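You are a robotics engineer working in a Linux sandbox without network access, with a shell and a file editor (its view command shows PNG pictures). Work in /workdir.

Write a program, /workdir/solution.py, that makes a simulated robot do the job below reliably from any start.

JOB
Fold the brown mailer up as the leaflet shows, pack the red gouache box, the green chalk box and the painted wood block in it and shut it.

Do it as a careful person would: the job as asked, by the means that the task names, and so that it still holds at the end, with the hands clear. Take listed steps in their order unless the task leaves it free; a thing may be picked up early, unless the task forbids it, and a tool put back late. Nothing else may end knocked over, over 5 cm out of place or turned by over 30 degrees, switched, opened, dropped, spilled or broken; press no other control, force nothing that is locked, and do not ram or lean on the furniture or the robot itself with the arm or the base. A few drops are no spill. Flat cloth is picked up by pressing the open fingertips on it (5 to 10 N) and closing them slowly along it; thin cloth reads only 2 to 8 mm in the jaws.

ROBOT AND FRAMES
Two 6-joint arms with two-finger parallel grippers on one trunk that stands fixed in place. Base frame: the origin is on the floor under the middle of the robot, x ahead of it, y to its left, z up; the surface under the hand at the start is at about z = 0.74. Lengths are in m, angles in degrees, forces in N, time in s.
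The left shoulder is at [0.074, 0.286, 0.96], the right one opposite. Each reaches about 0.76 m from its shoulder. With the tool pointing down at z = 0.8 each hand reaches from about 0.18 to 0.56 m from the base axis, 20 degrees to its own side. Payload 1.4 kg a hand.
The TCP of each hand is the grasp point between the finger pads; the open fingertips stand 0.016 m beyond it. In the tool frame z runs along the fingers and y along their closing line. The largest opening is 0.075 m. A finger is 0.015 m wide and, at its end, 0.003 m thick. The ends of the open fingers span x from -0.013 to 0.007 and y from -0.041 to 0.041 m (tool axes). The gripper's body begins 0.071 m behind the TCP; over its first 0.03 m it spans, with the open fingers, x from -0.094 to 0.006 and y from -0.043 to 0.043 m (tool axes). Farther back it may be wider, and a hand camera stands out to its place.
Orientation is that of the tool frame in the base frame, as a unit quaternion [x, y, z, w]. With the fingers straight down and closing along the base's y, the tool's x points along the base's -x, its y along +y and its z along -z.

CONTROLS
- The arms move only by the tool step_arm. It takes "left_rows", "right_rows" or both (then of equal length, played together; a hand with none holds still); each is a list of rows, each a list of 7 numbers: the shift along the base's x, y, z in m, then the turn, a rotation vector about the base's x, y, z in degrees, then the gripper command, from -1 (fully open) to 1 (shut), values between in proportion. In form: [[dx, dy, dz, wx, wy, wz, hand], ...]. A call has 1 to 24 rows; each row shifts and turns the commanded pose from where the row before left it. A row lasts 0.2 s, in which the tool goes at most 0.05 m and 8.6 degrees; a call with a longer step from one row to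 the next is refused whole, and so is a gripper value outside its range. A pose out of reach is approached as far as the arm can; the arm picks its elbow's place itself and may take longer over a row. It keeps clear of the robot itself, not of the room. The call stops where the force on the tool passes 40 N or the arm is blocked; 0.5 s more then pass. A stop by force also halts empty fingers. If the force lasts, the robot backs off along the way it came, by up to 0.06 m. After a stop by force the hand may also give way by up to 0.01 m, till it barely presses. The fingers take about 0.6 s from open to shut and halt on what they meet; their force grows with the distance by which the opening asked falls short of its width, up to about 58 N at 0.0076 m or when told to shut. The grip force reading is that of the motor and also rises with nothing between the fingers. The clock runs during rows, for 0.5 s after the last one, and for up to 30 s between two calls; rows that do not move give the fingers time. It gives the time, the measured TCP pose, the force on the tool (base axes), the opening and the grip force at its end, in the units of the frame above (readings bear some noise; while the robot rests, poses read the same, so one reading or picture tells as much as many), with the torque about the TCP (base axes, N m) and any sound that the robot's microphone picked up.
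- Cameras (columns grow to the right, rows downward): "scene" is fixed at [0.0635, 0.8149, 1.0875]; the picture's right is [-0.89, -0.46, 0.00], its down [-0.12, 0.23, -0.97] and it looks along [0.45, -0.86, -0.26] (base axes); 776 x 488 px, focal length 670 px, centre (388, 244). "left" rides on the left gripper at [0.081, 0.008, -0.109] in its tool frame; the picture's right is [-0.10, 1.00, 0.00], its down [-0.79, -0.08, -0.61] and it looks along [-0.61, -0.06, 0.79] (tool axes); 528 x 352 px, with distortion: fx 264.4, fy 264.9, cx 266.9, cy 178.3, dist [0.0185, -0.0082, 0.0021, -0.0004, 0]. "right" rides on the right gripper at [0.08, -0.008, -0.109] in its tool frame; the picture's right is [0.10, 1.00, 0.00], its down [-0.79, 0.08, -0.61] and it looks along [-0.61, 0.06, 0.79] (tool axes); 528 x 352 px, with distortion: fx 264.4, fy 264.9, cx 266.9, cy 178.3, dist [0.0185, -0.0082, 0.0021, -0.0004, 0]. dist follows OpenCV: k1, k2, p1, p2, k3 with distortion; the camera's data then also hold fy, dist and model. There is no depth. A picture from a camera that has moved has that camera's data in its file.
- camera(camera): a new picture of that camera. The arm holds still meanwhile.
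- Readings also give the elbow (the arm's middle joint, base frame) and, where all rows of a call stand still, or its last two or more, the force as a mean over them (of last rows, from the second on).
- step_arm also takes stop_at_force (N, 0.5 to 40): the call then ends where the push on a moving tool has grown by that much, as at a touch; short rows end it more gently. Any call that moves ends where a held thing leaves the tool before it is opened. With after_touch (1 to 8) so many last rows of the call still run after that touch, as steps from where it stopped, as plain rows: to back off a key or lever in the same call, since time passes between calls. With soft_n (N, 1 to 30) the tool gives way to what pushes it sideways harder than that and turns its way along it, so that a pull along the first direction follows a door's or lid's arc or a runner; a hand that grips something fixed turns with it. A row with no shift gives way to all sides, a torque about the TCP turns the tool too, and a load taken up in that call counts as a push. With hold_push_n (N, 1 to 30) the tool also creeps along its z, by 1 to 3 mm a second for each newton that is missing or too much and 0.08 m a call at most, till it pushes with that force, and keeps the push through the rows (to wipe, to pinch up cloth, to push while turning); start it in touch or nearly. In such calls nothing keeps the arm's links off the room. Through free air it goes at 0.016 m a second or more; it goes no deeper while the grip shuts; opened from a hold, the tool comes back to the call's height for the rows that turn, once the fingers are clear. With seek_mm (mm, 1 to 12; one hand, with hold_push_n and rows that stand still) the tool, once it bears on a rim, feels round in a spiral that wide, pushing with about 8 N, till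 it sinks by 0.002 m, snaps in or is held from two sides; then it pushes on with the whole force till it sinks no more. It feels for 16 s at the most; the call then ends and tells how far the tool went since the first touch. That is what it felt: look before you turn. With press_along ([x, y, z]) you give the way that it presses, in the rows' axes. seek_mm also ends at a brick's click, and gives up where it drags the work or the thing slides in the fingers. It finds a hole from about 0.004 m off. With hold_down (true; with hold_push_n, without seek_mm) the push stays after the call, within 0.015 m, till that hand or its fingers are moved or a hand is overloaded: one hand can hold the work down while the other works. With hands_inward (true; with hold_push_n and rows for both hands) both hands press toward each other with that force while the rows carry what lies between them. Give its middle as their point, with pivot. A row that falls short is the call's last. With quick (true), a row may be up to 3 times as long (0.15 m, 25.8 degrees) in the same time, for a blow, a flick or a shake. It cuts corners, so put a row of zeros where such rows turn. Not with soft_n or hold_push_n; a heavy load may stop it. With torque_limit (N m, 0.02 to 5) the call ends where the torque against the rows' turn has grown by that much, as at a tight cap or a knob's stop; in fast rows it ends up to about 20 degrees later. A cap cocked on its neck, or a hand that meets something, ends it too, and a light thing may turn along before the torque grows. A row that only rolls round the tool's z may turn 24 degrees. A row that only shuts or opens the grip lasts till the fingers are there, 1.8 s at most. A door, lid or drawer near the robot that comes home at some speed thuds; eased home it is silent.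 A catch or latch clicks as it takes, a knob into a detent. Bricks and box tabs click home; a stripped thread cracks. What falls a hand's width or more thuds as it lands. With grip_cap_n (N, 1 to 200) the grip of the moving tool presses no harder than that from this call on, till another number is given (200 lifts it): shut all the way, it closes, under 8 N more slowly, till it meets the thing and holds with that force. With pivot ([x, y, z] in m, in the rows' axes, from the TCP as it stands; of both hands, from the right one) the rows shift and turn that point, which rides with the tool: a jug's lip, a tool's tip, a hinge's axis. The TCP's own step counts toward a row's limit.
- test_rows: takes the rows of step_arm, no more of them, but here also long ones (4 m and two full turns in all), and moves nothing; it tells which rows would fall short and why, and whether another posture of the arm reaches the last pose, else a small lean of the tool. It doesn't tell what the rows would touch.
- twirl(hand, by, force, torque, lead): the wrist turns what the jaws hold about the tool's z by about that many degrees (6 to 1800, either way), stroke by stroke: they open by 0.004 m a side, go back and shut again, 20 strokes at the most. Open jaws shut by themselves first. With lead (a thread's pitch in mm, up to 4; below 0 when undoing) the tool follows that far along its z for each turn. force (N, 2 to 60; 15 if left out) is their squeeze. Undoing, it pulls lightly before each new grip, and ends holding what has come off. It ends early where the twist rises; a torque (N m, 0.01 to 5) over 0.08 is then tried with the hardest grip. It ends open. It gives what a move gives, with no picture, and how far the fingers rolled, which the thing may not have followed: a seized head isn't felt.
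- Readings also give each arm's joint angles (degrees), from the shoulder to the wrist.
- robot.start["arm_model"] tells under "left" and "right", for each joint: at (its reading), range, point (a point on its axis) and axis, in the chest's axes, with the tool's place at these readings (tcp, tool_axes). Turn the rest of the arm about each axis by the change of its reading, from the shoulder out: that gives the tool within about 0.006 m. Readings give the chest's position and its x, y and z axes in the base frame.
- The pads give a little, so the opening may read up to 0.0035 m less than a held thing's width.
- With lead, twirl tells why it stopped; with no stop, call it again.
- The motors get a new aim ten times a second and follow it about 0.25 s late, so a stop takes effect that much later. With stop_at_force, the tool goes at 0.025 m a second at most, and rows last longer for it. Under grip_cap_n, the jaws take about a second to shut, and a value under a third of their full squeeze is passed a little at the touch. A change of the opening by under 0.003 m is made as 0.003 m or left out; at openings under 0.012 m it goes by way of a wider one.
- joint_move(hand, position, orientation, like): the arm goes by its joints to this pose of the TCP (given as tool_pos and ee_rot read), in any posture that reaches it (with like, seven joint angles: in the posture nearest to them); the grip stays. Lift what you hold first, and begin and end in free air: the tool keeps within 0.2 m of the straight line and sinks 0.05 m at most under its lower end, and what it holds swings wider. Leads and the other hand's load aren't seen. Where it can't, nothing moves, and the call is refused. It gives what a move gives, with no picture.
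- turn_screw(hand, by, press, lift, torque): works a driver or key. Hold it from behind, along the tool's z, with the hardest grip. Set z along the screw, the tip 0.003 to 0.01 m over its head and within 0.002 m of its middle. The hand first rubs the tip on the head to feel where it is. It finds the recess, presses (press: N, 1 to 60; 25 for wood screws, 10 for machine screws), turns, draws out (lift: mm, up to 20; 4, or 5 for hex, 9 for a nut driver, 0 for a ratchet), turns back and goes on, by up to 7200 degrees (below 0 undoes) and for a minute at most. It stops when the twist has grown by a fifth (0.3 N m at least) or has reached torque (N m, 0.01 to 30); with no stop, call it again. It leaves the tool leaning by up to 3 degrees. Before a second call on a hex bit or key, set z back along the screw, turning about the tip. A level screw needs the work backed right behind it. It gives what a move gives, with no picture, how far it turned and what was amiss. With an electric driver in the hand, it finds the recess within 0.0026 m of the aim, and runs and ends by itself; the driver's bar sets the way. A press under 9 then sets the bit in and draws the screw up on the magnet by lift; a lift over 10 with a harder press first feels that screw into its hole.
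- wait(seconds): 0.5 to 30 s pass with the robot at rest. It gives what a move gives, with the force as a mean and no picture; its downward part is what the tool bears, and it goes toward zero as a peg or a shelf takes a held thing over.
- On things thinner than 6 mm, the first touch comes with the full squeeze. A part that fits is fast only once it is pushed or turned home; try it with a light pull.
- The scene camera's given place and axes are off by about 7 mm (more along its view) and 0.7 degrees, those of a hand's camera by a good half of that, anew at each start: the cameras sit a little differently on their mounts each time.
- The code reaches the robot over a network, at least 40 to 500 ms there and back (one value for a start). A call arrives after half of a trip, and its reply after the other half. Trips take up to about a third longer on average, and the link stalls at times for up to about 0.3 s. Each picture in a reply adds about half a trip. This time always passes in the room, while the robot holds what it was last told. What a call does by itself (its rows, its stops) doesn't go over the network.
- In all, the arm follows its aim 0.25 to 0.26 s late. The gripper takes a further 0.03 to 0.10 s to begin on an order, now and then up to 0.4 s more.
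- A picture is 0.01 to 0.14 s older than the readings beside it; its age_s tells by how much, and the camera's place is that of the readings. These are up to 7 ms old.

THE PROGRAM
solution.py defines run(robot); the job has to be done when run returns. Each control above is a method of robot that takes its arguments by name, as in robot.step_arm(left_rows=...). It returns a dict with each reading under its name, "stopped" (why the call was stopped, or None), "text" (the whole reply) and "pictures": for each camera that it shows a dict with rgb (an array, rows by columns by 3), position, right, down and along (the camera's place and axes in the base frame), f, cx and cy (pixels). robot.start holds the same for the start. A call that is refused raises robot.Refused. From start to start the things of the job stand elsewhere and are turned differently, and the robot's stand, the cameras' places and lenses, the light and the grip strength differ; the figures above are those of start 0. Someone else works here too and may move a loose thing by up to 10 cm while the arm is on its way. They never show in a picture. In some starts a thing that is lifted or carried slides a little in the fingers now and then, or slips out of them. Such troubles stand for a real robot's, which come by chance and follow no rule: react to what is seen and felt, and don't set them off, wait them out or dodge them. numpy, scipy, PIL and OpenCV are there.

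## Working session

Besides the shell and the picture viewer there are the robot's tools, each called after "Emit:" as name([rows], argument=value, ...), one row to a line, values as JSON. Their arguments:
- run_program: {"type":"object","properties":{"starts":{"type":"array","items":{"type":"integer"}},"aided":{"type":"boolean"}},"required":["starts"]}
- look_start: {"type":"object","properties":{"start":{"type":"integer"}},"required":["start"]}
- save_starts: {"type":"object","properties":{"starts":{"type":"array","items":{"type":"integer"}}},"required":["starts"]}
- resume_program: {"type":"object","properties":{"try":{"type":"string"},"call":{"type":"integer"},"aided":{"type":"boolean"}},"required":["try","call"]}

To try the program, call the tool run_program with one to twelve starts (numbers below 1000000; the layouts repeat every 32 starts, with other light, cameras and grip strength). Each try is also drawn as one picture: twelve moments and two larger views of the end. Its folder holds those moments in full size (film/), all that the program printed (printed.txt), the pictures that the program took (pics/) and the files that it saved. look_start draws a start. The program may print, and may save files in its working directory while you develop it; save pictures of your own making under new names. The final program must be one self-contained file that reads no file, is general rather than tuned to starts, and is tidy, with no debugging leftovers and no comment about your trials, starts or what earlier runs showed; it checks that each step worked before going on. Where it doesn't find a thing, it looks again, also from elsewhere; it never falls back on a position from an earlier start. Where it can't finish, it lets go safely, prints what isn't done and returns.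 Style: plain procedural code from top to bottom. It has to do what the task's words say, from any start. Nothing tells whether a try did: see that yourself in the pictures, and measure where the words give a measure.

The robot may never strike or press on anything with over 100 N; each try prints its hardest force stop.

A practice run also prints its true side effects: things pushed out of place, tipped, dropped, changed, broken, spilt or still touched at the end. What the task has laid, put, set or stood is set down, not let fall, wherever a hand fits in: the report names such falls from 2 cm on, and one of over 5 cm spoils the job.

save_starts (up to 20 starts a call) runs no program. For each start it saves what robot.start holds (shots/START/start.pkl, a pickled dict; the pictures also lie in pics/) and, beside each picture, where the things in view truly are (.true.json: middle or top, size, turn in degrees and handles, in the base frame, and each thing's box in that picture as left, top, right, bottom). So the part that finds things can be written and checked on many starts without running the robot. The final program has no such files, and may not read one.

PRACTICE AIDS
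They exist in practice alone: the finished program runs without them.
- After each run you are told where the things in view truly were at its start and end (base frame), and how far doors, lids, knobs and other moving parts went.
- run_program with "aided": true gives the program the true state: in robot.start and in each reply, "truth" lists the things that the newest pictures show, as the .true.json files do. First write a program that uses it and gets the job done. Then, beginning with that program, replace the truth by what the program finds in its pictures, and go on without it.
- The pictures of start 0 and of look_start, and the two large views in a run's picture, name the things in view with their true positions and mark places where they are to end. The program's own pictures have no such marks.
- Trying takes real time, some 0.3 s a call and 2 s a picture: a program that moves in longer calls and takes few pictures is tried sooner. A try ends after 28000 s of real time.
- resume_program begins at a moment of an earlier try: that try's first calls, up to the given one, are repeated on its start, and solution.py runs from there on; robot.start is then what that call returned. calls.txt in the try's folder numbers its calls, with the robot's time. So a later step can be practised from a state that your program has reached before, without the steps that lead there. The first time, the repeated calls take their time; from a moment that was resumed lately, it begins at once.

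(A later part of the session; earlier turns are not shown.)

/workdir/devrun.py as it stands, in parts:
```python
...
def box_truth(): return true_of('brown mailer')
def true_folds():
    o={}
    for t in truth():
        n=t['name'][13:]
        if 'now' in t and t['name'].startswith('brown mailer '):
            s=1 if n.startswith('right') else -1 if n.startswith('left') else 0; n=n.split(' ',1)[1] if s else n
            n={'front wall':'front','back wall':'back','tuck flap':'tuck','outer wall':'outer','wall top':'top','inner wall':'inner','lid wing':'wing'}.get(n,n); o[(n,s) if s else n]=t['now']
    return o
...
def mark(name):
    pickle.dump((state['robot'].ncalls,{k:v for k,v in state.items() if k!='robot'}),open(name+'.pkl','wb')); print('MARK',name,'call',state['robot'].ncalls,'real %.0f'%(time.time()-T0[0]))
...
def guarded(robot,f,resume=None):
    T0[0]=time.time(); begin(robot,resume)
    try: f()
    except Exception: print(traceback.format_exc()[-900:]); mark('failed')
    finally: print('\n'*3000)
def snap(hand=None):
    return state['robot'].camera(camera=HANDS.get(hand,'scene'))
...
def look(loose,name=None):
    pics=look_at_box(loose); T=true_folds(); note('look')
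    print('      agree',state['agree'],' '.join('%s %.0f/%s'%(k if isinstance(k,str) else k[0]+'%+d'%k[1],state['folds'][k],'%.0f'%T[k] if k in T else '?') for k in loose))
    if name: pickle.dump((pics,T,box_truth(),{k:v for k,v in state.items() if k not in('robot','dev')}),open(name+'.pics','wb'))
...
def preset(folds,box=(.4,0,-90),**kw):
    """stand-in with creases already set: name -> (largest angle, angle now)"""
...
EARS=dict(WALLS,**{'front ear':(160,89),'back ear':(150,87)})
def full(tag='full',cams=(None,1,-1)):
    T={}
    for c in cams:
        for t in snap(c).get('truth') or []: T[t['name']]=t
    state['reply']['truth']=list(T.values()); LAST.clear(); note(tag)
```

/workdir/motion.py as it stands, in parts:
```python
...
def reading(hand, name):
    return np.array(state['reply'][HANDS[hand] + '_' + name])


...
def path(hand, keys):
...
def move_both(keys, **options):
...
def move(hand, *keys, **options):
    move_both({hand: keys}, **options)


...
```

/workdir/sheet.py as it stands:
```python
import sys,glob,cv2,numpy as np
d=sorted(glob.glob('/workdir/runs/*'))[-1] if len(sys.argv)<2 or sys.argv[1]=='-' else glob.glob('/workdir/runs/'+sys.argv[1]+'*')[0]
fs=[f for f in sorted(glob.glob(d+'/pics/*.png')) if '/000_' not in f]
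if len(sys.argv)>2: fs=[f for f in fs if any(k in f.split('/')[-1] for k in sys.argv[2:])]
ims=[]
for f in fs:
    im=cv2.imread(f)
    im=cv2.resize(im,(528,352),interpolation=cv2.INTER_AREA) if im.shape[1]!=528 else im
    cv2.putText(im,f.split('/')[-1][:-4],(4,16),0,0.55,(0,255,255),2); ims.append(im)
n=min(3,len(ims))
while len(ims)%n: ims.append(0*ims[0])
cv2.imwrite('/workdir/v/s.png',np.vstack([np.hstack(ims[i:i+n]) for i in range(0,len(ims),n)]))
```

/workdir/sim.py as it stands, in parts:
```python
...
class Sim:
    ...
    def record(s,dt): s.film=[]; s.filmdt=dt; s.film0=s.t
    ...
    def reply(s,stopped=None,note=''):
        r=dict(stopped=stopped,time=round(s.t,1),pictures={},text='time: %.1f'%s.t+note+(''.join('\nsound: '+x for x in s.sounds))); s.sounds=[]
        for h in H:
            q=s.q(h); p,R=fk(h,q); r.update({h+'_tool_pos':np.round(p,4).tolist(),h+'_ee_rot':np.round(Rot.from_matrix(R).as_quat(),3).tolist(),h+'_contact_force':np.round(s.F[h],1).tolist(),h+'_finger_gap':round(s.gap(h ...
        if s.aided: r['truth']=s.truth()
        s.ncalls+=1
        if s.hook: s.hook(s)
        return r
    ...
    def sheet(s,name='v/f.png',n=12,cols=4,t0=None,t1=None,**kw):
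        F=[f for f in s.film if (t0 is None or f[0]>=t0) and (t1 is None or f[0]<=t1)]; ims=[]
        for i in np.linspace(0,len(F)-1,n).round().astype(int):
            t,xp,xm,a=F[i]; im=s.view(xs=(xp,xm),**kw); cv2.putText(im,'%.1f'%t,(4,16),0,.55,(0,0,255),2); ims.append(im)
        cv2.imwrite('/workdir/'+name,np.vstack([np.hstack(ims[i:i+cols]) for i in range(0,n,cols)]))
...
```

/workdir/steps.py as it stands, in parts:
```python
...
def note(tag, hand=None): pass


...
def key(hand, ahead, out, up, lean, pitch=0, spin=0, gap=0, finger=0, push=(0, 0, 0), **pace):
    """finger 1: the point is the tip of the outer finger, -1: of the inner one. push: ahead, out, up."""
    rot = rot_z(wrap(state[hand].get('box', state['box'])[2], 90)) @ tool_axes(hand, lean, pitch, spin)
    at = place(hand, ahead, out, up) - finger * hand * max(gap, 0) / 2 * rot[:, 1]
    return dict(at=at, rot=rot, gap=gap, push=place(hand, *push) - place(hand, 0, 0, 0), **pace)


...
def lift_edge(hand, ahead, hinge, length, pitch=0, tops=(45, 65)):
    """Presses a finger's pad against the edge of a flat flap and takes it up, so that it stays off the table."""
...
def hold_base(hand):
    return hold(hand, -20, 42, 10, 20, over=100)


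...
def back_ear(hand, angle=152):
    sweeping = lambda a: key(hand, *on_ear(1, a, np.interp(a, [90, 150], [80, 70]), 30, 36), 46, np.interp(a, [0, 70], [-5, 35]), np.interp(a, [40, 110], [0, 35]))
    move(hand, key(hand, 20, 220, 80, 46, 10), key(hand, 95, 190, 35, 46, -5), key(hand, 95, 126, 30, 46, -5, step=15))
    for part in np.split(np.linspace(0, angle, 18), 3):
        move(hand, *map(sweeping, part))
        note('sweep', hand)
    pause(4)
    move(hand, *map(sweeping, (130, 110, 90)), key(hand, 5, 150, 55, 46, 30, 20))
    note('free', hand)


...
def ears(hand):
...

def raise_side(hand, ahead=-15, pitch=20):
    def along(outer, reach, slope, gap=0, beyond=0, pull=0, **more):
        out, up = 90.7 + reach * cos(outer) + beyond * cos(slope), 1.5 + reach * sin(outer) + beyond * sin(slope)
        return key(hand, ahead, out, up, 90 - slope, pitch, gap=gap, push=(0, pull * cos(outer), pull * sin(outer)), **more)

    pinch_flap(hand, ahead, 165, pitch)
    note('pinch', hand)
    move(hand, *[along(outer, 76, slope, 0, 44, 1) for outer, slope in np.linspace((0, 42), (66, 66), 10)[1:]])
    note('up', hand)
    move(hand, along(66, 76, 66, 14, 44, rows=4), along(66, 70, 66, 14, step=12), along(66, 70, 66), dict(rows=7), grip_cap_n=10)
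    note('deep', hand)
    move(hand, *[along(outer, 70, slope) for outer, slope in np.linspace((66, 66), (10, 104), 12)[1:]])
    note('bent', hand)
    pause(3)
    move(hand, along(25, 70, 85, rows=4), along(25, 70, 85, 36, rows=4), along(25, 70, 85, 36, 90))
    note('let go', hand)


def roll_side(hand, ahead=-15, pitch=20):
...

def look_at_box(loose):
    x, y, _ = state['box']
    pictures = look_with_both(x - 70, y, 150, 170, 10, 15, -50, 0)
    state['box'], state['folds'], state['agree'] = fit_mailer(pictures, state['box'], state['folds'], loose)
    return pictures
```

Emit:
resume_program(try="runs/029_start15", call=112, aided=true)

```text
start 15: the program ran to its end; ended at 324 s after 36 calls; force stops 0; side effects: none; picture: runs/033_start15/film.png
truly, at the start (base frame, m): brown mailer middle [0.4, -0.052, 0.741], turned -86.0 degrees; red gouache box middle [0.382, -0.353, 0.748], turned -162.0 degrees; brown mailer inside top [0.404, -0.051, 0.743], turned -86.0 degrees; green chalk box middle [0.55, -0.374, 0.748], turned -155.0 degrees; painted wood block middle [0.47, 0.342, 0.748], turned 14.0 degrees; brown mailer left front ear middle [0.303, 0.055, 0.741], turned to -0.0 degrees (shut 90.0, open 0.0); brown mailer left outer wall middle [0.391, 0.074, 0.741], turned to -0.0 degrees (shut 90.0, open 0.0); brown mailer left wall top middle [0.389, 0.111, 0.741], turned to 0.0 degrees (shut 90.0, open 0.0); brown mailer left inner wall middle [0.386, 0.149, 0.741], turned to 0.0 degrees (shut 90.0, open 0.0); brown mailer front wall middle [0.309, -0.058, 0.741], turned to 0.0 degrees (shut 90.0, open 0.0); brown mailer left back ear middle [0.482, 0.067, 0.741], turned to 0.0 degrees (shut 90.0, open 0.0); brown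 mailer right front ear middle [0.318, -0.17, 0.741], turned to -0.0 degrees (shut 90.0, open 0.0); brown mailer back wall middle [0.491, -0.045, 0.741], turned to -0.0 degrees (shut 90.0, open 0.0); brown mailer right outer wall middle [0.408, -0.177, 0.741], turned to -0.0 degrees (shut 90.0, open 0.0); brown mailer left lid wing middle [0.573, 0.065, 0.741], turned to 0.0 degrees (shut 90.0, open 0.0); brown mailer right wall top middle [0.411, -0.215, 0.741], turned to 0.0 degrees (shut 90.0, open 0.0)
truly, at the end (base frame, m): brown mailer middle [0.397, -0.009, 0.741], turned -92.0 degrees; red gouache box middle [0.382, -0.353, 0.748], turned -162.0 degrees; brown mailer inside top [0.401, -0.009, 0.743], turned -92.0 degrees; green chalk box middle [0.55, -0.374, 0.748], turned -155.0 degrees; painted wood block middle [0.47, 0.342, 0.748], turned 14.0 degrees; brown mailer left front ear middle [0.359, 0.082, 0.78], turned to 85.7 degrees (shut 90.0, open 0.0); brown mailer right front ear middle [0.353, -0.097, 0.78], turned to 83.9 degrees (shut 90.0, open 0.0); brown mailer right lid wing middle [0.47, -0.116, 0.864], turned to 1.5 degrees (shut 90.0, open 0.0); brown mailer left lid wing middle [0.477, 0.094, 0.864], turned to 1.4 degrees (shut 90.0, open 0.0); brown mailer right wall top middle [0.391, -0.172, 0.742], turned to -0.0 degrees (shut 90.0, open 0.0); brown mailer left back ear middle [0.437, 0.081, 0.778], turned to 82.9 degrees (shut 90.0, open 0.0); brown mailer right inner wall middle [0.39, -0.209, 0.742], turned to 0.0 degrees (shut 90.0, open 0.0); brown mailer right outer wall middle [0.392, -0.134, 0.742], turned to 0.1 degrees (shut 90.0, open 0.0); brown mailer right back ear middle [0.448, -0.122, 0.775], turned to 16.4 degrees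 (shut 90.0, open 0.0); brown mailer left outer wall middle [0.401, 0.117, 0.742], turned to 0.1 degrees (shut 90.0, open 0.0); brown mailer left wall top middle [0.402, 0.155, 0.742], turned to -0.1 degrees (shut 90.0, open 0.0)
truly, parts that move: brown mailer left front ear turns from 90 (shut) to 0 (open) degrees: -0 at the start, -0.8 to 169.7 on the way, 85.7 at the end; brown mailer left outer wall turns from 90 (shut) to 0 (open) degrees: -0 at the start, -0 to 0.1 on the way, 0.1 at the end; brown mailer left wall top turns from 90 (shut) to 0 (open) degrees: 0 at the start, -0.1 to 0 on the way, -0.1 at the end; brown mailer left inner wall turns from 90 (shut) to 0 (open) degrees: 0 at the start, -0.1 to 0 on the way, -0.1 at the end; brown mailer front wall turns from 90 (shut) to 0 (open) degrees: 0 at the start, 0 to 88.8 on the way, 76.1 at the end; brown mailer left back ear turns from 90 (shut) to 0 (open) degrees: 0 at the start, -0.6 to 144 on the way, 82.9 at the end; brown mailer right front ear turns from 90 (shut) to 0 (open) degrees: -0 at the start, -0.8 to 165.6 on the way, 83.9 at the end; brown mailer back wall turns from 90 (shut) to 0 (open) degrees: -0 at the start, -0 to 92.4 on the way, 80.1 at the end
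```

```bash
cd /workdir; ./last; python3 sheet.py
```

```text
/workdir/runs/033_start15
113 233 hold   r e(-3,3,0) w1 F(-1,2,22) g0 F=81 B=76
115 238 sweep  l e(-1,5,-6) w2 F(3,2,-2) g0 lbe=44 B=91
116 239 sweep  l e(1,4,-5) w1 F(0,2,2) g0 lbe=102 B=77
117 241 sweep  l e(-3,3,-4) w1 F(-1,2,2) g0 lbe=143 B=61
119 248 free   l e(7,1,4) w2 F(1,0,-2) g0 lbe=83
121 256 sweep  l e(2,4,-3) w1 F(-2,2,2) g64 lfe=114 F=76
122 259 over   l e(2,3,-2) w1 F(2,1,0) g10 lfe=170 F=89
123 262 free   l e(11,-2,2) w2 F(1,0,-1) g53 F=77 lfe=86
125 270 erect  l e(4,1,-6) w1 F(3,1,-2) g0 lW=10 B=92
126 272 free   l e(-1,-1,-2) w1 F(-4,-1,0) g0 lW=2 B=80
128 278 hold   l e(-1,1,-3) w1 F(-1,2,23) g0
130 283 sweep  r e(-6,4,-6) w2 F(1,1,-1) g0 rbe=16 B=78
131 285 sweep  r e(-1,4,-5) w1 F(0,0,2) g0
132 287 sweep  r e(3,3,-1) w1 F(-2,3,2) g0
134 294 free   r e(7,2,4) w2 F(1,-1,-1) g0
136 302 sweep  r e(-3,11,-7) w3 F(-1,3,1) g64 rfe=93 F=82
137 305 over   r e(3,4,-4) w2 F(1,0,-1) g10 rfe=166 F=88
138 308 free   r e(7,-4,6) w2 F(-1,0,-1) g54 F=76 rfe=84
140 316 erect  r e(4,3,-4) w1 F(3,1,-1) g0 rW=9 B=92
141 318 free   r e(4,1,0) w1 F(-3,-1,1) g0 B=80 rW=2
145 323 look   box(0,-5,-1)
      agree 384 front 83/? back 82/?
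148 323 full   lfe=86 rfe=84 lbe=83 rbe=16 box(0,-5,-1)
MARK ears call 148 real 563
```

```bash
cd /workdir; python3 - <<'E'
s=open('steps.py').read()
a=s.index("def raise_side"); b=s.index("def look_at_box")
s=s[:a]+'''def roll_side(hand, ahead=-15, pitch=15):
    def astride(outer, inner, **more):
        """The tips of both fingers: out, up."""
        (out, up), (across, higher) = np.add(outer, inner) / 2, np.subtract(inner, outer)
        return key(hand, ahead, out, up, np.degrees(np.arctan2(higher, -across)), pitch, gap=np.hypot(across, higher), **more)

    def scooping(angle, gap, lean=48, **more):
        return key(hand, ahead, 90.7 + 108 * cos(angle), 1.5 + 108 * sin(angle), lean, pitch, gap=gap, finger=-1, **more)

    move(hand, key(hand, ahead, 275, 40, 48, pitch), key(hand, ahead, 260, 10, 48, pitch), scooping(5, 0, step=12), *[scooping(a, 0) for a in range(10, 41, 5)])
    note('scoop', hand)
    move(hand, *[scooping(a, a - 40) for a in range(45, 91, 5)])
    note('90', hand)
    move(hand, astride((96, 58), (58, 102), rows=4))
    note('in', hand)
    move(hand, astride((95, 52), (44, 86), rows=4))
    note('65', hand)
    move(hand, astride((94, 48), (44, 62), rows=4))
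    note('100', hand)
    move(hand, astride((94, 38), (54, 40), rows=4))
    note('140', hand)
    move(hand, astride((93, 28), (68, 28), rows=4), grip_cap_n=25)
    note('150', hand)
    move(hand, astride((92.5, 24), (82, 24), rows=4), dict(rows=4))
    note('near', hand)
    move(hand, key(hand, ahead, 87.3, 24, 0, pitch), dict(rows=6))
    note('shut', hand)
    move(hand, key(hand, ahead, 87.3, 18, 0, pitch, push=(0, 0, -12), rows=5))
    note('down', hand)
    move(hand, key(hand, ahead, 87.3, 24, 0, pitch, gap=26, rows=4), key(hand, ahead, 87.3, 110, 0, pitch, gap=26))
    note('free', hand)


def lift_side(hand):
    move_both({-hand: hold_base(-hand), hand: [key(hand, -29, 220, 120, 15, 20, gap=60)]})
    note('hold', -hand)
    lift_edge(hand, -29, 165, 72.5, 10, (48, 75))


'''+s[b:]
s=s.replace("np.interp(a, [90, 150], [80, 70]), 30, 36)","np.interp(a, [90, 150], [80, 70]), 30, np.interp(a, [70, 120], [27, 35]))")
s=s.replace("key(hand, 95, 126, 30, 46, -5, step=15)","key(hand, 95, 118, 30, 46, -5, step=15)")
open('steps.py','w').write(s)
E
cat > t3.py <<'E'
from devrun import *
s=preset(EARS); s.record(.2); t0=s.t
try:
    lift_side(1); t0=s.t; roll_side(1)
except Trouble as e: print(e)
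s.sheet(az=180,el=8,dist=.42,at=(.4,.11,.81),n=16,t0=t0+2,t1=s.t-4)
E
time python3 t3.py
```

```text
  3   3 preset F=81 B=81 T=10 rbe=87 rfe=89 lbe=87 lfe=89  {}
  4   7 hold   r e(-3,-2,2) w0 F(-3,1,24) g0  {rf1|base 13 rf-1|base 13}
  6  15 top    l e(-1,-6,0) w1 F(0,4,3) g60 B=69 lt=11 lI=42  {lf1|table 15 lf1|lI 11 lf-1|lI 0}
  9  26 top    l e(1,-11,-7) w2 F(-1,1,1) g60 B=60 lO=4 lI=70 box(2,0,0)  {lf1|lI 13 lf-1|lI 1 lf1|table 22}
 10  28 set    l e(0,3,0) w1 F(0,0,0) g60 lO=0 lt=2 lI=31  {lf1|lI 1}
 11  32 scoop  l e(1,2,-2) w1 F(1,1,0) g0 B=56 lO=24 lt=5 lI=42  {lf-1|lI 1 lf1|lI 0}
 12  35 90     l e(1,0,1) w0 F(0,0,0) g50 lO=70 lt=7 lI=52  {lf1|lI 1 lf-1|lI 1}
 13  36 in     l e(1,0,3) w1 F(-1,1,2) g58 lbe=89 lO=88  {lf-1|lI 1 lf1|lO 1}
 14  38 65     l e(2,-2,3) w1 F(-1,0,1) g61 B=54 lbe=91 lfe=93 lO=91 lt=12 lI=67 box(3,0,-1)  {lf-1|lI 1 lf1|lO 2}
 15  39 100    l e(3,-2,4) w1 F(1,0,1) g52 lbe=93 lfe=99 lI=93  {lf-1|lI 3 lf1|lO 6}
 16  40 140    l e(4,-2,15) w1 F(-3,6,10) g42 lbe=90 lfe=92 lt=8 lI=115  {lf-1|lI 17 lf1|lO 18}
 17  42 150    l e(3,-7,25) w2 F(-3,1,14) g40 lI=118  {lf1|lO 26 lf-1|lI 21}
 18  44 near   l e(4,-14,29) w3 F(-7,0,25) g41  {lf1|lO 26 lf-1|lI 22}
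 19  46 shut   l e(4,-14,29) w3 F(-7,0,25) g40 F=79  {lf1|lO 25 lf-1|lI 20}
 20  48 down   l e(5,-14,33) w4 F(-7,3,38) g39 lfe=90 lI=120  {lf1|lO 26 lf-1|lI 24}
 21  50 free   l e(4,-5,6) w2 F(0,0,0) g26 lO=53 lt=3 lI=73  {lf1|lO 26 lf-1|lI 25}
real	0m25.988s
user	0m25.511s
sys	0m0.231s
```

View /workdir/v/f.png

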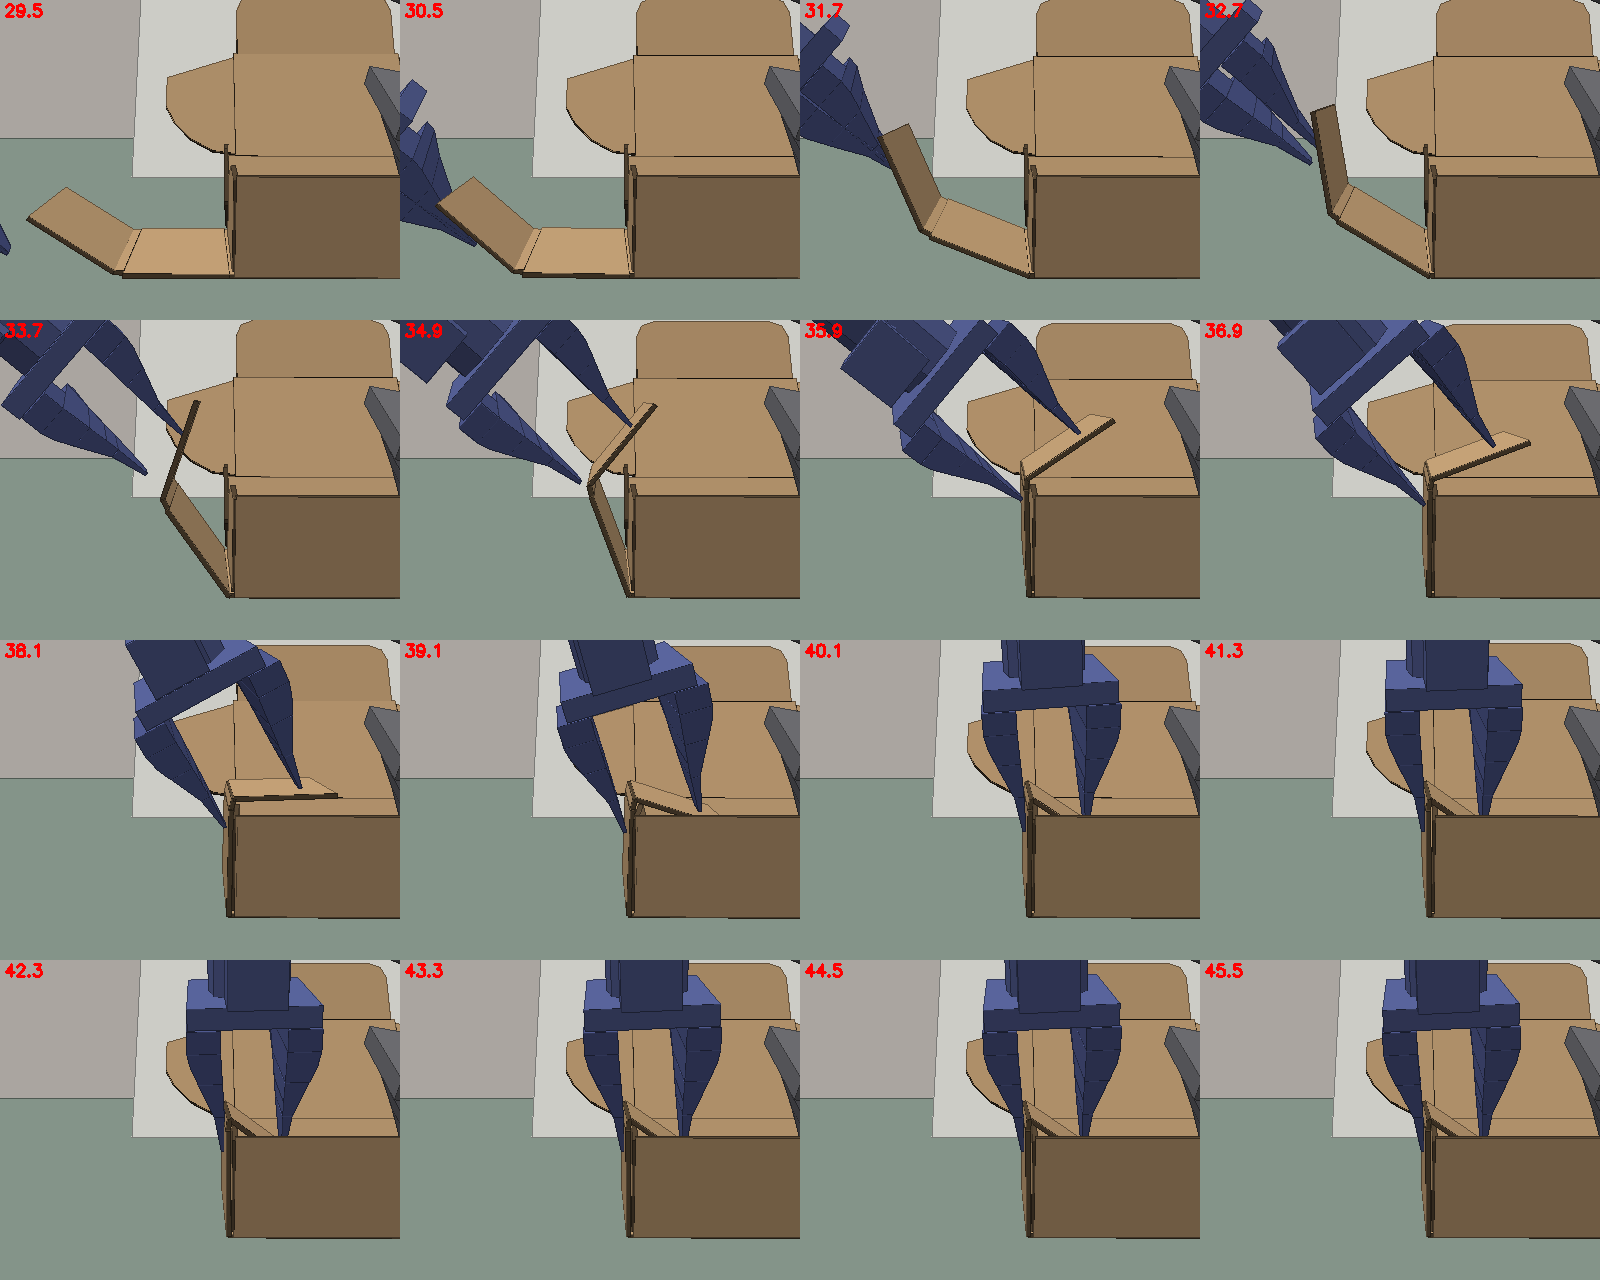

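```bash
cd /workdir; cat > solution.py <<'E'
import sys; sys.path.insert(0,'/workdir')
from devrun import *
def go():
    print(state['box'],box_truth())
    look({'front':8,'back':8})
    ears(1)
    ears(-1)
    look({'front':8,'back':8},'ears'); full(); mark('ears')
    lift_side(1); mark('lifted')
    roll_side(1); full(); mark('rolled')
def run(robot): guarded(robot,go,('029_start15','box'))
E
```

```text
(no output)
```

Emit:
resume_program(try="runs/029_start15", call=112, aided=true)

```text
start 15: the program ran to its end; ended at 374 s after 60 calls; force stops 0; side effects: order box is still touched; picture: runs/034_start15/film.png
truly, at the start (base frame, m): brown mailer middle [0.4, -0.052, 0.741], turned -86.0 degrees; red gouache box middle [0.382, -0.353, 0.748], turned -162.0 degrees; brown mailer inside top [0.404, -0.051, 0.743], turned -86.0 degrees; green chalk box middle [0.55, -0.374, 0.748], turned -155.0 degrees; painted wood block middle [0.47, 0.342, 0.748], turned 14.0 degrees; brown mailer left front ear middle [0.303, 0.055, 0.741], turned to -0.0 degrees (shut 90.0, open 0.0); brown mailer left outer wall middle [0.391, 0.074, 0.741], turned to -0.0 degrees (shut 90.0, open 0.0); brown mailer left wall top middle [0.389, 0.111, 0.741], turned to 0.0 degrees (shut 90.0, open 0.0); brown mailer left inner wall middle [0.386, 0.149, 0.741], turned to 0.0 degrees (shut 90.0, open 0.0); brown mailer front wall middle [0.309, -0.058, 0.741], turned to 0.0 degrees (shut 90.0, open 0.0); brown mailer left back ear middle [0.482, 0.067, 0.741], turned to 0.0 degrees (shut 90.0, open 0.0); brown mailer right front ear middle [0.318, -0.17, 0.741], turned to -0.0 degrees (shut 90.0, open 0.0); brown mailer back wall middle [0.491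, -0.045, 0.741], turned to -0.0 degrees (shut 90.0, open 0.0); brown mailer right outer wall middle [0.408, -0.177, 0.741], turned to -0.0 degrees (shut 90.0, open 0.0); brown mailer left lid wing middle [0.573, 0.065, 0.741], turned to 0.0 degrees (shut 90.0, open 0.0); brown mailer right wall top middle [0.411, -0.215, 0.741], turned to 0.0 degrees (shut 90.0, open 0.0)
truly, at the end (base frame, m): brown mailer middle [0.396, -0.008, 0.741], turned -91.0 degrees; red gouache box middle [0.382, -0.353, 0.748], turned -162.0 degrees; brown mailer inside top [0.4, -0.008, 0.743], turned -91.0 degrees; painted wood block middle [0.47, 0.342, 0.748], turned 14.0 degrees; brown mailer right front ear middle [0.356, -0.097, 0.779], turned to 84.5 degrees (shut 90.0, open 0.0); brown mailer left inner wall middle [0.399, 0.102, 0.822], turned to 72.2 degrees (shut 90.0, open 0.0); brown mailer front wall middle [0.333, -0.007, 0.775], turned to 78.5 degrees (shut 90.0, open 0.0); brown mailer right back ear middle [0.432, -0.101, 0.779], turned to 80.2 degrees (shut 90.0, open 0.0); brown mailer right outer wall middle [0.393, -0.134, 0.742], turned to 0.1 degrees (shut 90.0, open 0.0); brown mailer left wall top middle [0.4, 0.128, 0.798], turned to 20.2 degrees (shut 90.0, open 0.0); brown mailer left front ear middle [0.36, 0.082, 0.779], turned to 84.9 degrees (shut 90.0, open 0.0); brown mailer back wall middle [0.459, -0.01, 0.776], turned to 79.1 degrees (shut 90.0, open 0.0); brown mailer left lid wing middle [0.478, 0.095, 0.863], turned to 1.4 degrees (shut 90.0, open 0.0); brown mailer left outer wall middle [0.399, 0.105, 0.768], turned to 50.5 degrees (shut 90.0, open 0.0); brown mailer left back ear middle [0.437, 0.082, 0.779], turned to 81.6 degrees (shut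 90.0, open 0.0); brown mailer right wall top middle [0.392, -0.172, 0.742], turned to -0.0 degrees (shut 90.0, open 0.0)
truly, parts that move: brown mailer left front ear turns from 90 (shut) to 0 (open) degrees: -0 at the start, -0.8 to 168.3 on the way, 84.9 at the end; brown mailer left outer wall turns from 90 (shut) to 0 (open) degrees: -0 at the start, -0 to 92.2 on the way, 50.5 at the end; brown mailer left wall top turns from 90 (shut) to 0 (open) degrees: 0 at the start, -0.1 to 44 on the way, 20.2 at the end; brown mailer left inner wall turns from 90 (shut) to 0 (open) degrees: 0 at the start, -0.1 to 126.3 on the way, 72.2 at the end; brown mailer front wall turns from 90 (shut) to 0 (open) degrees: 0 at the start, 0 to 89.8 on the way, 78.5 at the end; brown mailer left back ear turns from 90 (shut) to 0 (open) degrees: 0 at the start, -0.6 to 141.6 on the way, 81.6 at the end; brown mailer right front ear turns from 90 (shut) to 0 (open) degrees: -0 at the start, -0.8 to 167.9 on the way, 84.5 at the end; brown mailer back wall turns from 90 (shut) to 0 (open) degrees: -0 at the start, -0 to 92.1 on the way, 79.1 at the end
```

```bash
cd /workdir; ./last; python3 sheet.py
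```

```text
/workdir/runs/034_start15
[396.9  -3.3 -91. ] [396.  -8. -91.]
115 229 look   box(-1,-4,0)
      agree 443 front 82/? back 77/?
116 234 hold   r e(-1,4,0) w1 F(-1,1,21) g0 F=81 B=76
118 239 sweep  l e(-1,7,-6) w2 F(2,1,0) g0 lbe=37 B=91
119 241 sweep  l e(2,7,-6) w2 F(1,2,1) g0 lbe=91 B=82
120 242 sweep  l e(-2,2,-5) w2 F(-3,1,2) g0 lbe=141 B=61
122 249 free   l e(4,-1,-1) w2 F(2,0,-2) g0 lbe=82
124 258 sweep  l e(1,4,-4) w2 F(-2,2,2) g64 lfe=110 F=76
125 261 over   l e(2,2,-3) w1 F(1,0,-2) g10 lfe=168 F=90
126 263 free   l e(9,-2,4) w2 F(0,-1,-2) g53 F=77 lfe=85
128 271 erect  l e(4,1,-6) w2 F(4,1,0) g0 lW=9 B=92
129 274 free   l e(3,2,-2) w1 F(-3,-1,0) g0 B=80 lW=2
131 280 hold   l e(-1,1,-3) w1 F(0,0,18) g0
133 285 sweep  r e(3,8,-5) w2 F(2,1,-2) g0 rbe=34 B=90
134 286 sweep  r e(3,9,-6) w2 F(0,1,2) g0 rbe=86 B=85
135 288 sweep  r e(0,4,-4) w1 F(-2,1,1) g0 rbe=139 B=65
137 295 free   r e(6,1,5) w2 F(1,-1,0) g0 rbe=80
139 303 sweep  r e(2,7,-5) w2 F(-1,3,1) g64 rfe=105
140 306 over   r e(3,4,-3) w2 F(1,1,0) g10 rfe=168 F=89
141 309 free   r e(8,-2,8) w2 F(-1,0,-1) g53 F=76 rfe=85
143 317 erect  r e(4,3,-5) w1 F(5,1,-2) g0 rW=9 B=92
144 319 free   r e(1,-1,-1) w1 F(-3,-1,1) g0 B=80 rW=2
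148 324 look  
      agree 390 front 83/? back 82/?
151 324 full   lfe=85 rfe=84 rbe=80 lbe=82 box(-1,-4,0)
MARK ears call 151 real 519
152 329 hold   r e(-2,3,0) w1 F(-2,4,25) g0 F=76 B=80
154 337 top    l e(-1,-1,-3) w1 F(0,5,0) g60 lI=31 lt=16
157 348 top    l e(-1,-7,-6) w2 F(-1,4,1) g60 lI=63 lO=4
158 350 set    l e(-3,3,-4) w1 F(4,0,-1) g60 lI=29 lt=3 lO=0
MARK lifted call 158 real 607
159 354 scoop  l e(-3,3,-5) w2 F(2,2,-2) g0 lI=43 lt=9 lO=21
160 357 90     l e(2,0,0) w1 F(-1,2,2) g50 lI=54 lt=12 lO=64
161 359 in     l e(1,-1,2) w1 F(0,1,3) g57 lt=9 lI=44 lfe=90 lO=90 lbe=90 B=79
162 360 65     l e(3,-2,2) w2 F(-1,1,1) g60 lt=15 lI=61 lfe=96 lO=92 lbe=97
163 362 100    l e(3,-1,3) w1 F(-2,1,2) g51 lI=87 lfe=98 lbe=100
164 363 140    l e(3,-1,3) w1 F(-2,2,2) g40 lI=118 lfe=91 lbe=91
165 365 150    l e(3,-1,12) w1 F(-3,3,7) g26 lI=126 lt=22
166 367 near   l e(5,-3,14) w1 F(-2,1,13) g21 lI=124 lt=33
167 369 shut   l e(5,-2,14) w1 F(-1,1,11) g19 lt=37
168 371 down   l e(2,1,15) w1 F(-3,2,27) g15 lt=44 F=78
169 373 free   l e(3,-3,1) w1 F(-1,0,0) g26 lI=73 lt=20 lfe=85 lO=51 lbe=82
172 373 full   rfe=84 lI=72 F=78 rbe=80 lt=20 lfe=85 B=79 lO=50 lbe=82 box(-1,-4,0)
MARK rolled call 172 real 734
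```

```bash
cd /workdir
cat > solution.py <<'E'
import sys; sys.path.insert(0,'/workdir')
from devrun import *
def go():
    hand=1; ahead=-15; pitch=15
    def astride(outer, inner, **more):
        (out, up), (across, higher) = np.add(outer, inner) / 2, np.subtract(inner, outer)
        return key(hand, ahead, out, up, np.degrees(np.arctan2(higher, -across)), pitch, gap=np.hypot(across, higher), **more)
    def scooping(angle, gap, lean=48, **more):
        return key(hand, ahead, 90.7 + 108 * cos(angle), 1.5 + 108 * sin(angle), lean, pitch, gap=gap, finger=-1, **more)
    move(hand, key(hand, ahead, 275, 40, 48, pitch), key(hand, ahead, 260, 10, 48, pitch), scooping(5, 0, step=12), *[scooping(a, 0) for a in range(10, 41, 5)],
      *[scooping(a, a - 40) for a in range(45, 91, 5)], astride((96, 58), (58, 102), rows=3), astride((95, 52), (44, 86), rows=3), astride((94, 48), (44, 62), rows=3), astride((94, 38), (54, 40), rows=3))
    note('140', hand)
    move(hand, astride((93, 30), (68, 30), rows=4), grip_cap_n=25); note('150', hand); snap(1); snap(-1); snap()
    for cap,gap,up in [(25,0,28),(25,22,28),(25,0,24),(58,0,24),(58,18,24),(58,0,22),(58,16,22),(58,0,16),(58,0,6)]:
        move(hand,key(hand,ahead,87.3 if gap==0 else 93-gap/2,up,0,pitch,gap=gap,rows=3),dict(rows=4),grip_cap_n=cap); note('%d %d %d'%(cap,gap,up),hand)
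        T=true_folds(); print('     ',[T.get((k,-1)) for k in('outer','top','inner','front ear','back ear')],T.get('front'),T.get('back'),reading(hand,'gripper_force'))
    snap(1); snap(-1); snap()
    move(hand, key(hand, ahead, 87.3, 24, 0, pitch, gap=26, rows=4), key(hand, ahead, 87.3, 110, 0, pitch, gap=26)); note('free',hand); full(); mark('rolled')
def run(robot): guarded(robot,go,('034_start15','lifted'))
E
```

```text
(no output)
```

Emit:
resume_program(try="runs/034_start15", call=158, aided=true)

```text
start 15: the program ran to its end; ended at 383 s after 22 calls; force stops 0; side effects: order box is still touched; picture: runs/035_start15/film.png
truly, at the start (base frame, m): brown mailer middle [0.4, -0.052, 0.741], turned -86.0 degrees; red gouache box middle [0.382, -0.353, 0.748], turned -162.0 degrees; brown mailer inside top [0.404, -0.051, 0.743], turned -86.0 degrees; green chalk box middle [0.55, -0.374, 0.748], turned -155.0 degrees; painted wood block middle [0.47, 0.342, 0.748], turned 14.0 degrees; brown mailer left front ear middle [0.303, 0.055, 0.741], turned to -0.0 degrees (shut 90.0, open 0.0); brown mailer left outer wall middle [0.391, 0.074, 0.741], turned to -0.0 degrees (shut 90.0, open 0.0); brown mailer left wall top middle [0.389, 0.111, 0.741], turned to 0.0 degrees (shut 90.0, open 0.0); brown mailer left inner wall middle [0.386, 0.149, 0.741], turned to 0.0 degrees (shut 90.0, open 0.0); brown mailer front wall middle [0.309, -0.058, 0.741], turned to 0.0 degrees (shut 90.0, open 0.0); brown mailer left back ear middle [0.482, 0.067, 0.741], turned to 0.0 degrees (shut 90.0, open 0.0); brown mailer right front ear middle [0.318, -0.17, 0.741], turned to -0.0 degrees (shut 90.0, open 0.0); brown mailer back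 wall middle [0.491, -0.045, 0.741], turned to -0.0 degrees (shut 90.0, open 0.0); brown mailer right outer wall middle [0.408, -0.177, 0.741], turned to -0.0 degrees (shut 90.0, open 0.0); brown mailer left lid wing middle [0.573, 0.065, 0.741], turned to 0.0 degrees (shut 90.0, open 0.0); brown mailer right wall top middle [0.411, -0.215, 0.741], turned to 0.0 degrees (shut 90.0, open 0.0)
truly, at the end (base frame, m): brown mailer middle [0.396, -0.008, 0.741], turned -91.0 degrees; red gouache box middle [0.382, -0.353, 0.748], turned -162.0 degrees; brown mailer inside top [0.4, -0.008, 0.743], turned -91.0 degrees; painted wood block middle [0.47, 0.342, 0.748], turned 14.0 degrees; brown mailer right front ear middle [0.357, -0.097, 0.778], turned to 84.5 degrees (shut 90.0, open 0.0); brown mailer left inner wall middle [0.399, 0.097, 0.816], turned to 73.6 degrees (shut 90.0, open 0.0); brown mailer front wall middle [0.334, -0.007, 0.775], turned to 80.4 degrees (shut 90.0, open 0.0); brown mailer right back ear middle [0.432, -0.101, 0.778], turned to 80.2 degrees (shut 90.0, open 0.0); brown mailer left wall top middle [0.4, 0.127, 0.798], turned to 31.2 degrees (shut 90.0, open 0.0); brown mailer right outer wall middle [0.393, -0.134, 0.742], turned to 0.1 degrees (shut 90.0, open 0.0); brown mailer left front ear middle [0.361, 0.082, 0.778], turned to 84.9 degrees (shut 90.0, open 0.0); brown mailer left lid wing middle [0.475, 0.095, 0.864], turned to 1.4 degrees (shut 90.0, open 0.0); brown mailer back wall middle [0.459, -0.01, 0.776], turned to 80.4 degrees (shut 90.0, open 0.0); brown mailer left outer wall middle [0.399, 0.105, 0.768], turned to 50.4 degrees (shut 90.0, open 0.0); brown mailer left back ear middle [0.436, 0.082, 0.778], turned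 to 81.6 degrees (shut 90.0, open 0.0); brown mailer right wall top middle [0.392, -0.172, 0.742], turned to -0.0 degrees (shut 90.0, open 0.0)
truly, parts that move: brown mailer left front ear turns from 90 (shut) to 0 (open) degrees: -0 at the start, -0.8 to 168.3 on the way, 84.9 at the end; brown mailer left outer wall turns from 90 (shut) to 0 (open) degrees: -0 at the start, -0 to 90.4 on the way, 50.4 at the end; brown mailer left wall top turns from 90 (shut) to 0 (open) degrees: 0 at the start, -0.1 to 57.4 on the way, 31.2 at the end; brown mailer left inner wall turns from 90 (shut) to 0 (open) degrees: 0 at the start, -0.1 to 126.3 on the way, 73.6 at the end; brown mailer front wall turns from 90 (shut) to 0 (open) degrees: 0 at the start, 0 to 89.8 on the way, 80.4 at the end; brown mailer left back ear turns from 90 (shut) to 0 (open) degrees: 0 at the start, -0.6 to 141.6 on the way, 81.6 at the end; brown mailer right front ear turns from 90 (shut) to 0 (open) degrees: -0 at the start, -0.8 to 167.9 on the way, 84.5 at the end; brown mailer back wall turns from 90 (shut) to 0 (open) degrees: -0 at the start, -0 to 92.1 on the way, 80.4 at the end
```

```bash
cd /workdir; ./last; python3 sheet.py
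```

```text
/workdir/runs/035_start15
160 359 140    l e(4,0,4) w1 F(-2,2,3) g38 lI=120 lt=14 lfe=90 lO=90 rfe=84 F=76 lbe=91 rbe=80 B=78 box(-1,-4,0)
161 361 150    l e(4,-1,10) w1 F(-3,2,6) g26 lI=126 lt=22
165 363 25 0 28 l e(5,-3,13) w1 F(0,-1,8) g21 lI=124 lt=31
      [90.3, 31.0, 124.3, 89.9, 89.8] 76.8 78.3 20.1
166 365 25 22 28 l e(5,-1,5) w2 F(-1,3,4) g24
      [90.3, 30.8, 124.9, 89.9, 89.9] 77.2 78.4 14.9
167 367 25 0 24 l e(6,-2,7) w1 F(-1,0,7) g19 lt=40
      [90.3, 39.9, 123.6, 89.9, 89.9] 77.8 78.6 20.5
168 370 58 0 24 l e(5,2,5) w1 F(-1,1,8) g8 lt=55 F=78
      [90.4, 55.0, 123.8, 90.0, 90.0] 78.3 79.1 45.7
169 372 58 18 24 l e(5,0,5) w1 F(-2,4,4) g18 lI=122 lt=44
      [90.3, 44.0, 121.9, 89.9, 89.9] 79.0 79.4 6.2
170 374 58 0 22 l e(6,3,6) w1 F(-2,1,8) g8 lt=56
      [90.4, 56.3, 123.2, 89.9, 89.9] 79.4 79.7 55.0
171 376 58 16 22 l e(6,0,5) w1 F(-3,2,5) g16 lt=48 B=80
      [90.3, 48.1, 121.3, 89.9, 89.9] 79.7 79.9 3.9
172 378 58 0 16 l e(6,2,10) w2 F(-2,1,10) g8 lt=56 F=80
      [90.4, 56.4, 123.1, 89.9, 89.9] 80.0 80.2 52.9
173 380 58 0 6 l e(7,2,19) w2 F(-4,2,17) g8
      [90.4, 57.2, 122.3, 89.9, 89.9] 80.3 80.4 52.7
177 382 free   l e(6,1,0) w1 F(0,1,-1) g26 lI=74 lt=31 lfe=85 lO=50 lbe=82
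180 382 full   rfe=84 lI=74 F=80 rbe=80 lt=31 lfe=85 B=80 lO=50 lbe=82 box(-1,-4,0)
MARK rolled call 180 real 238
```

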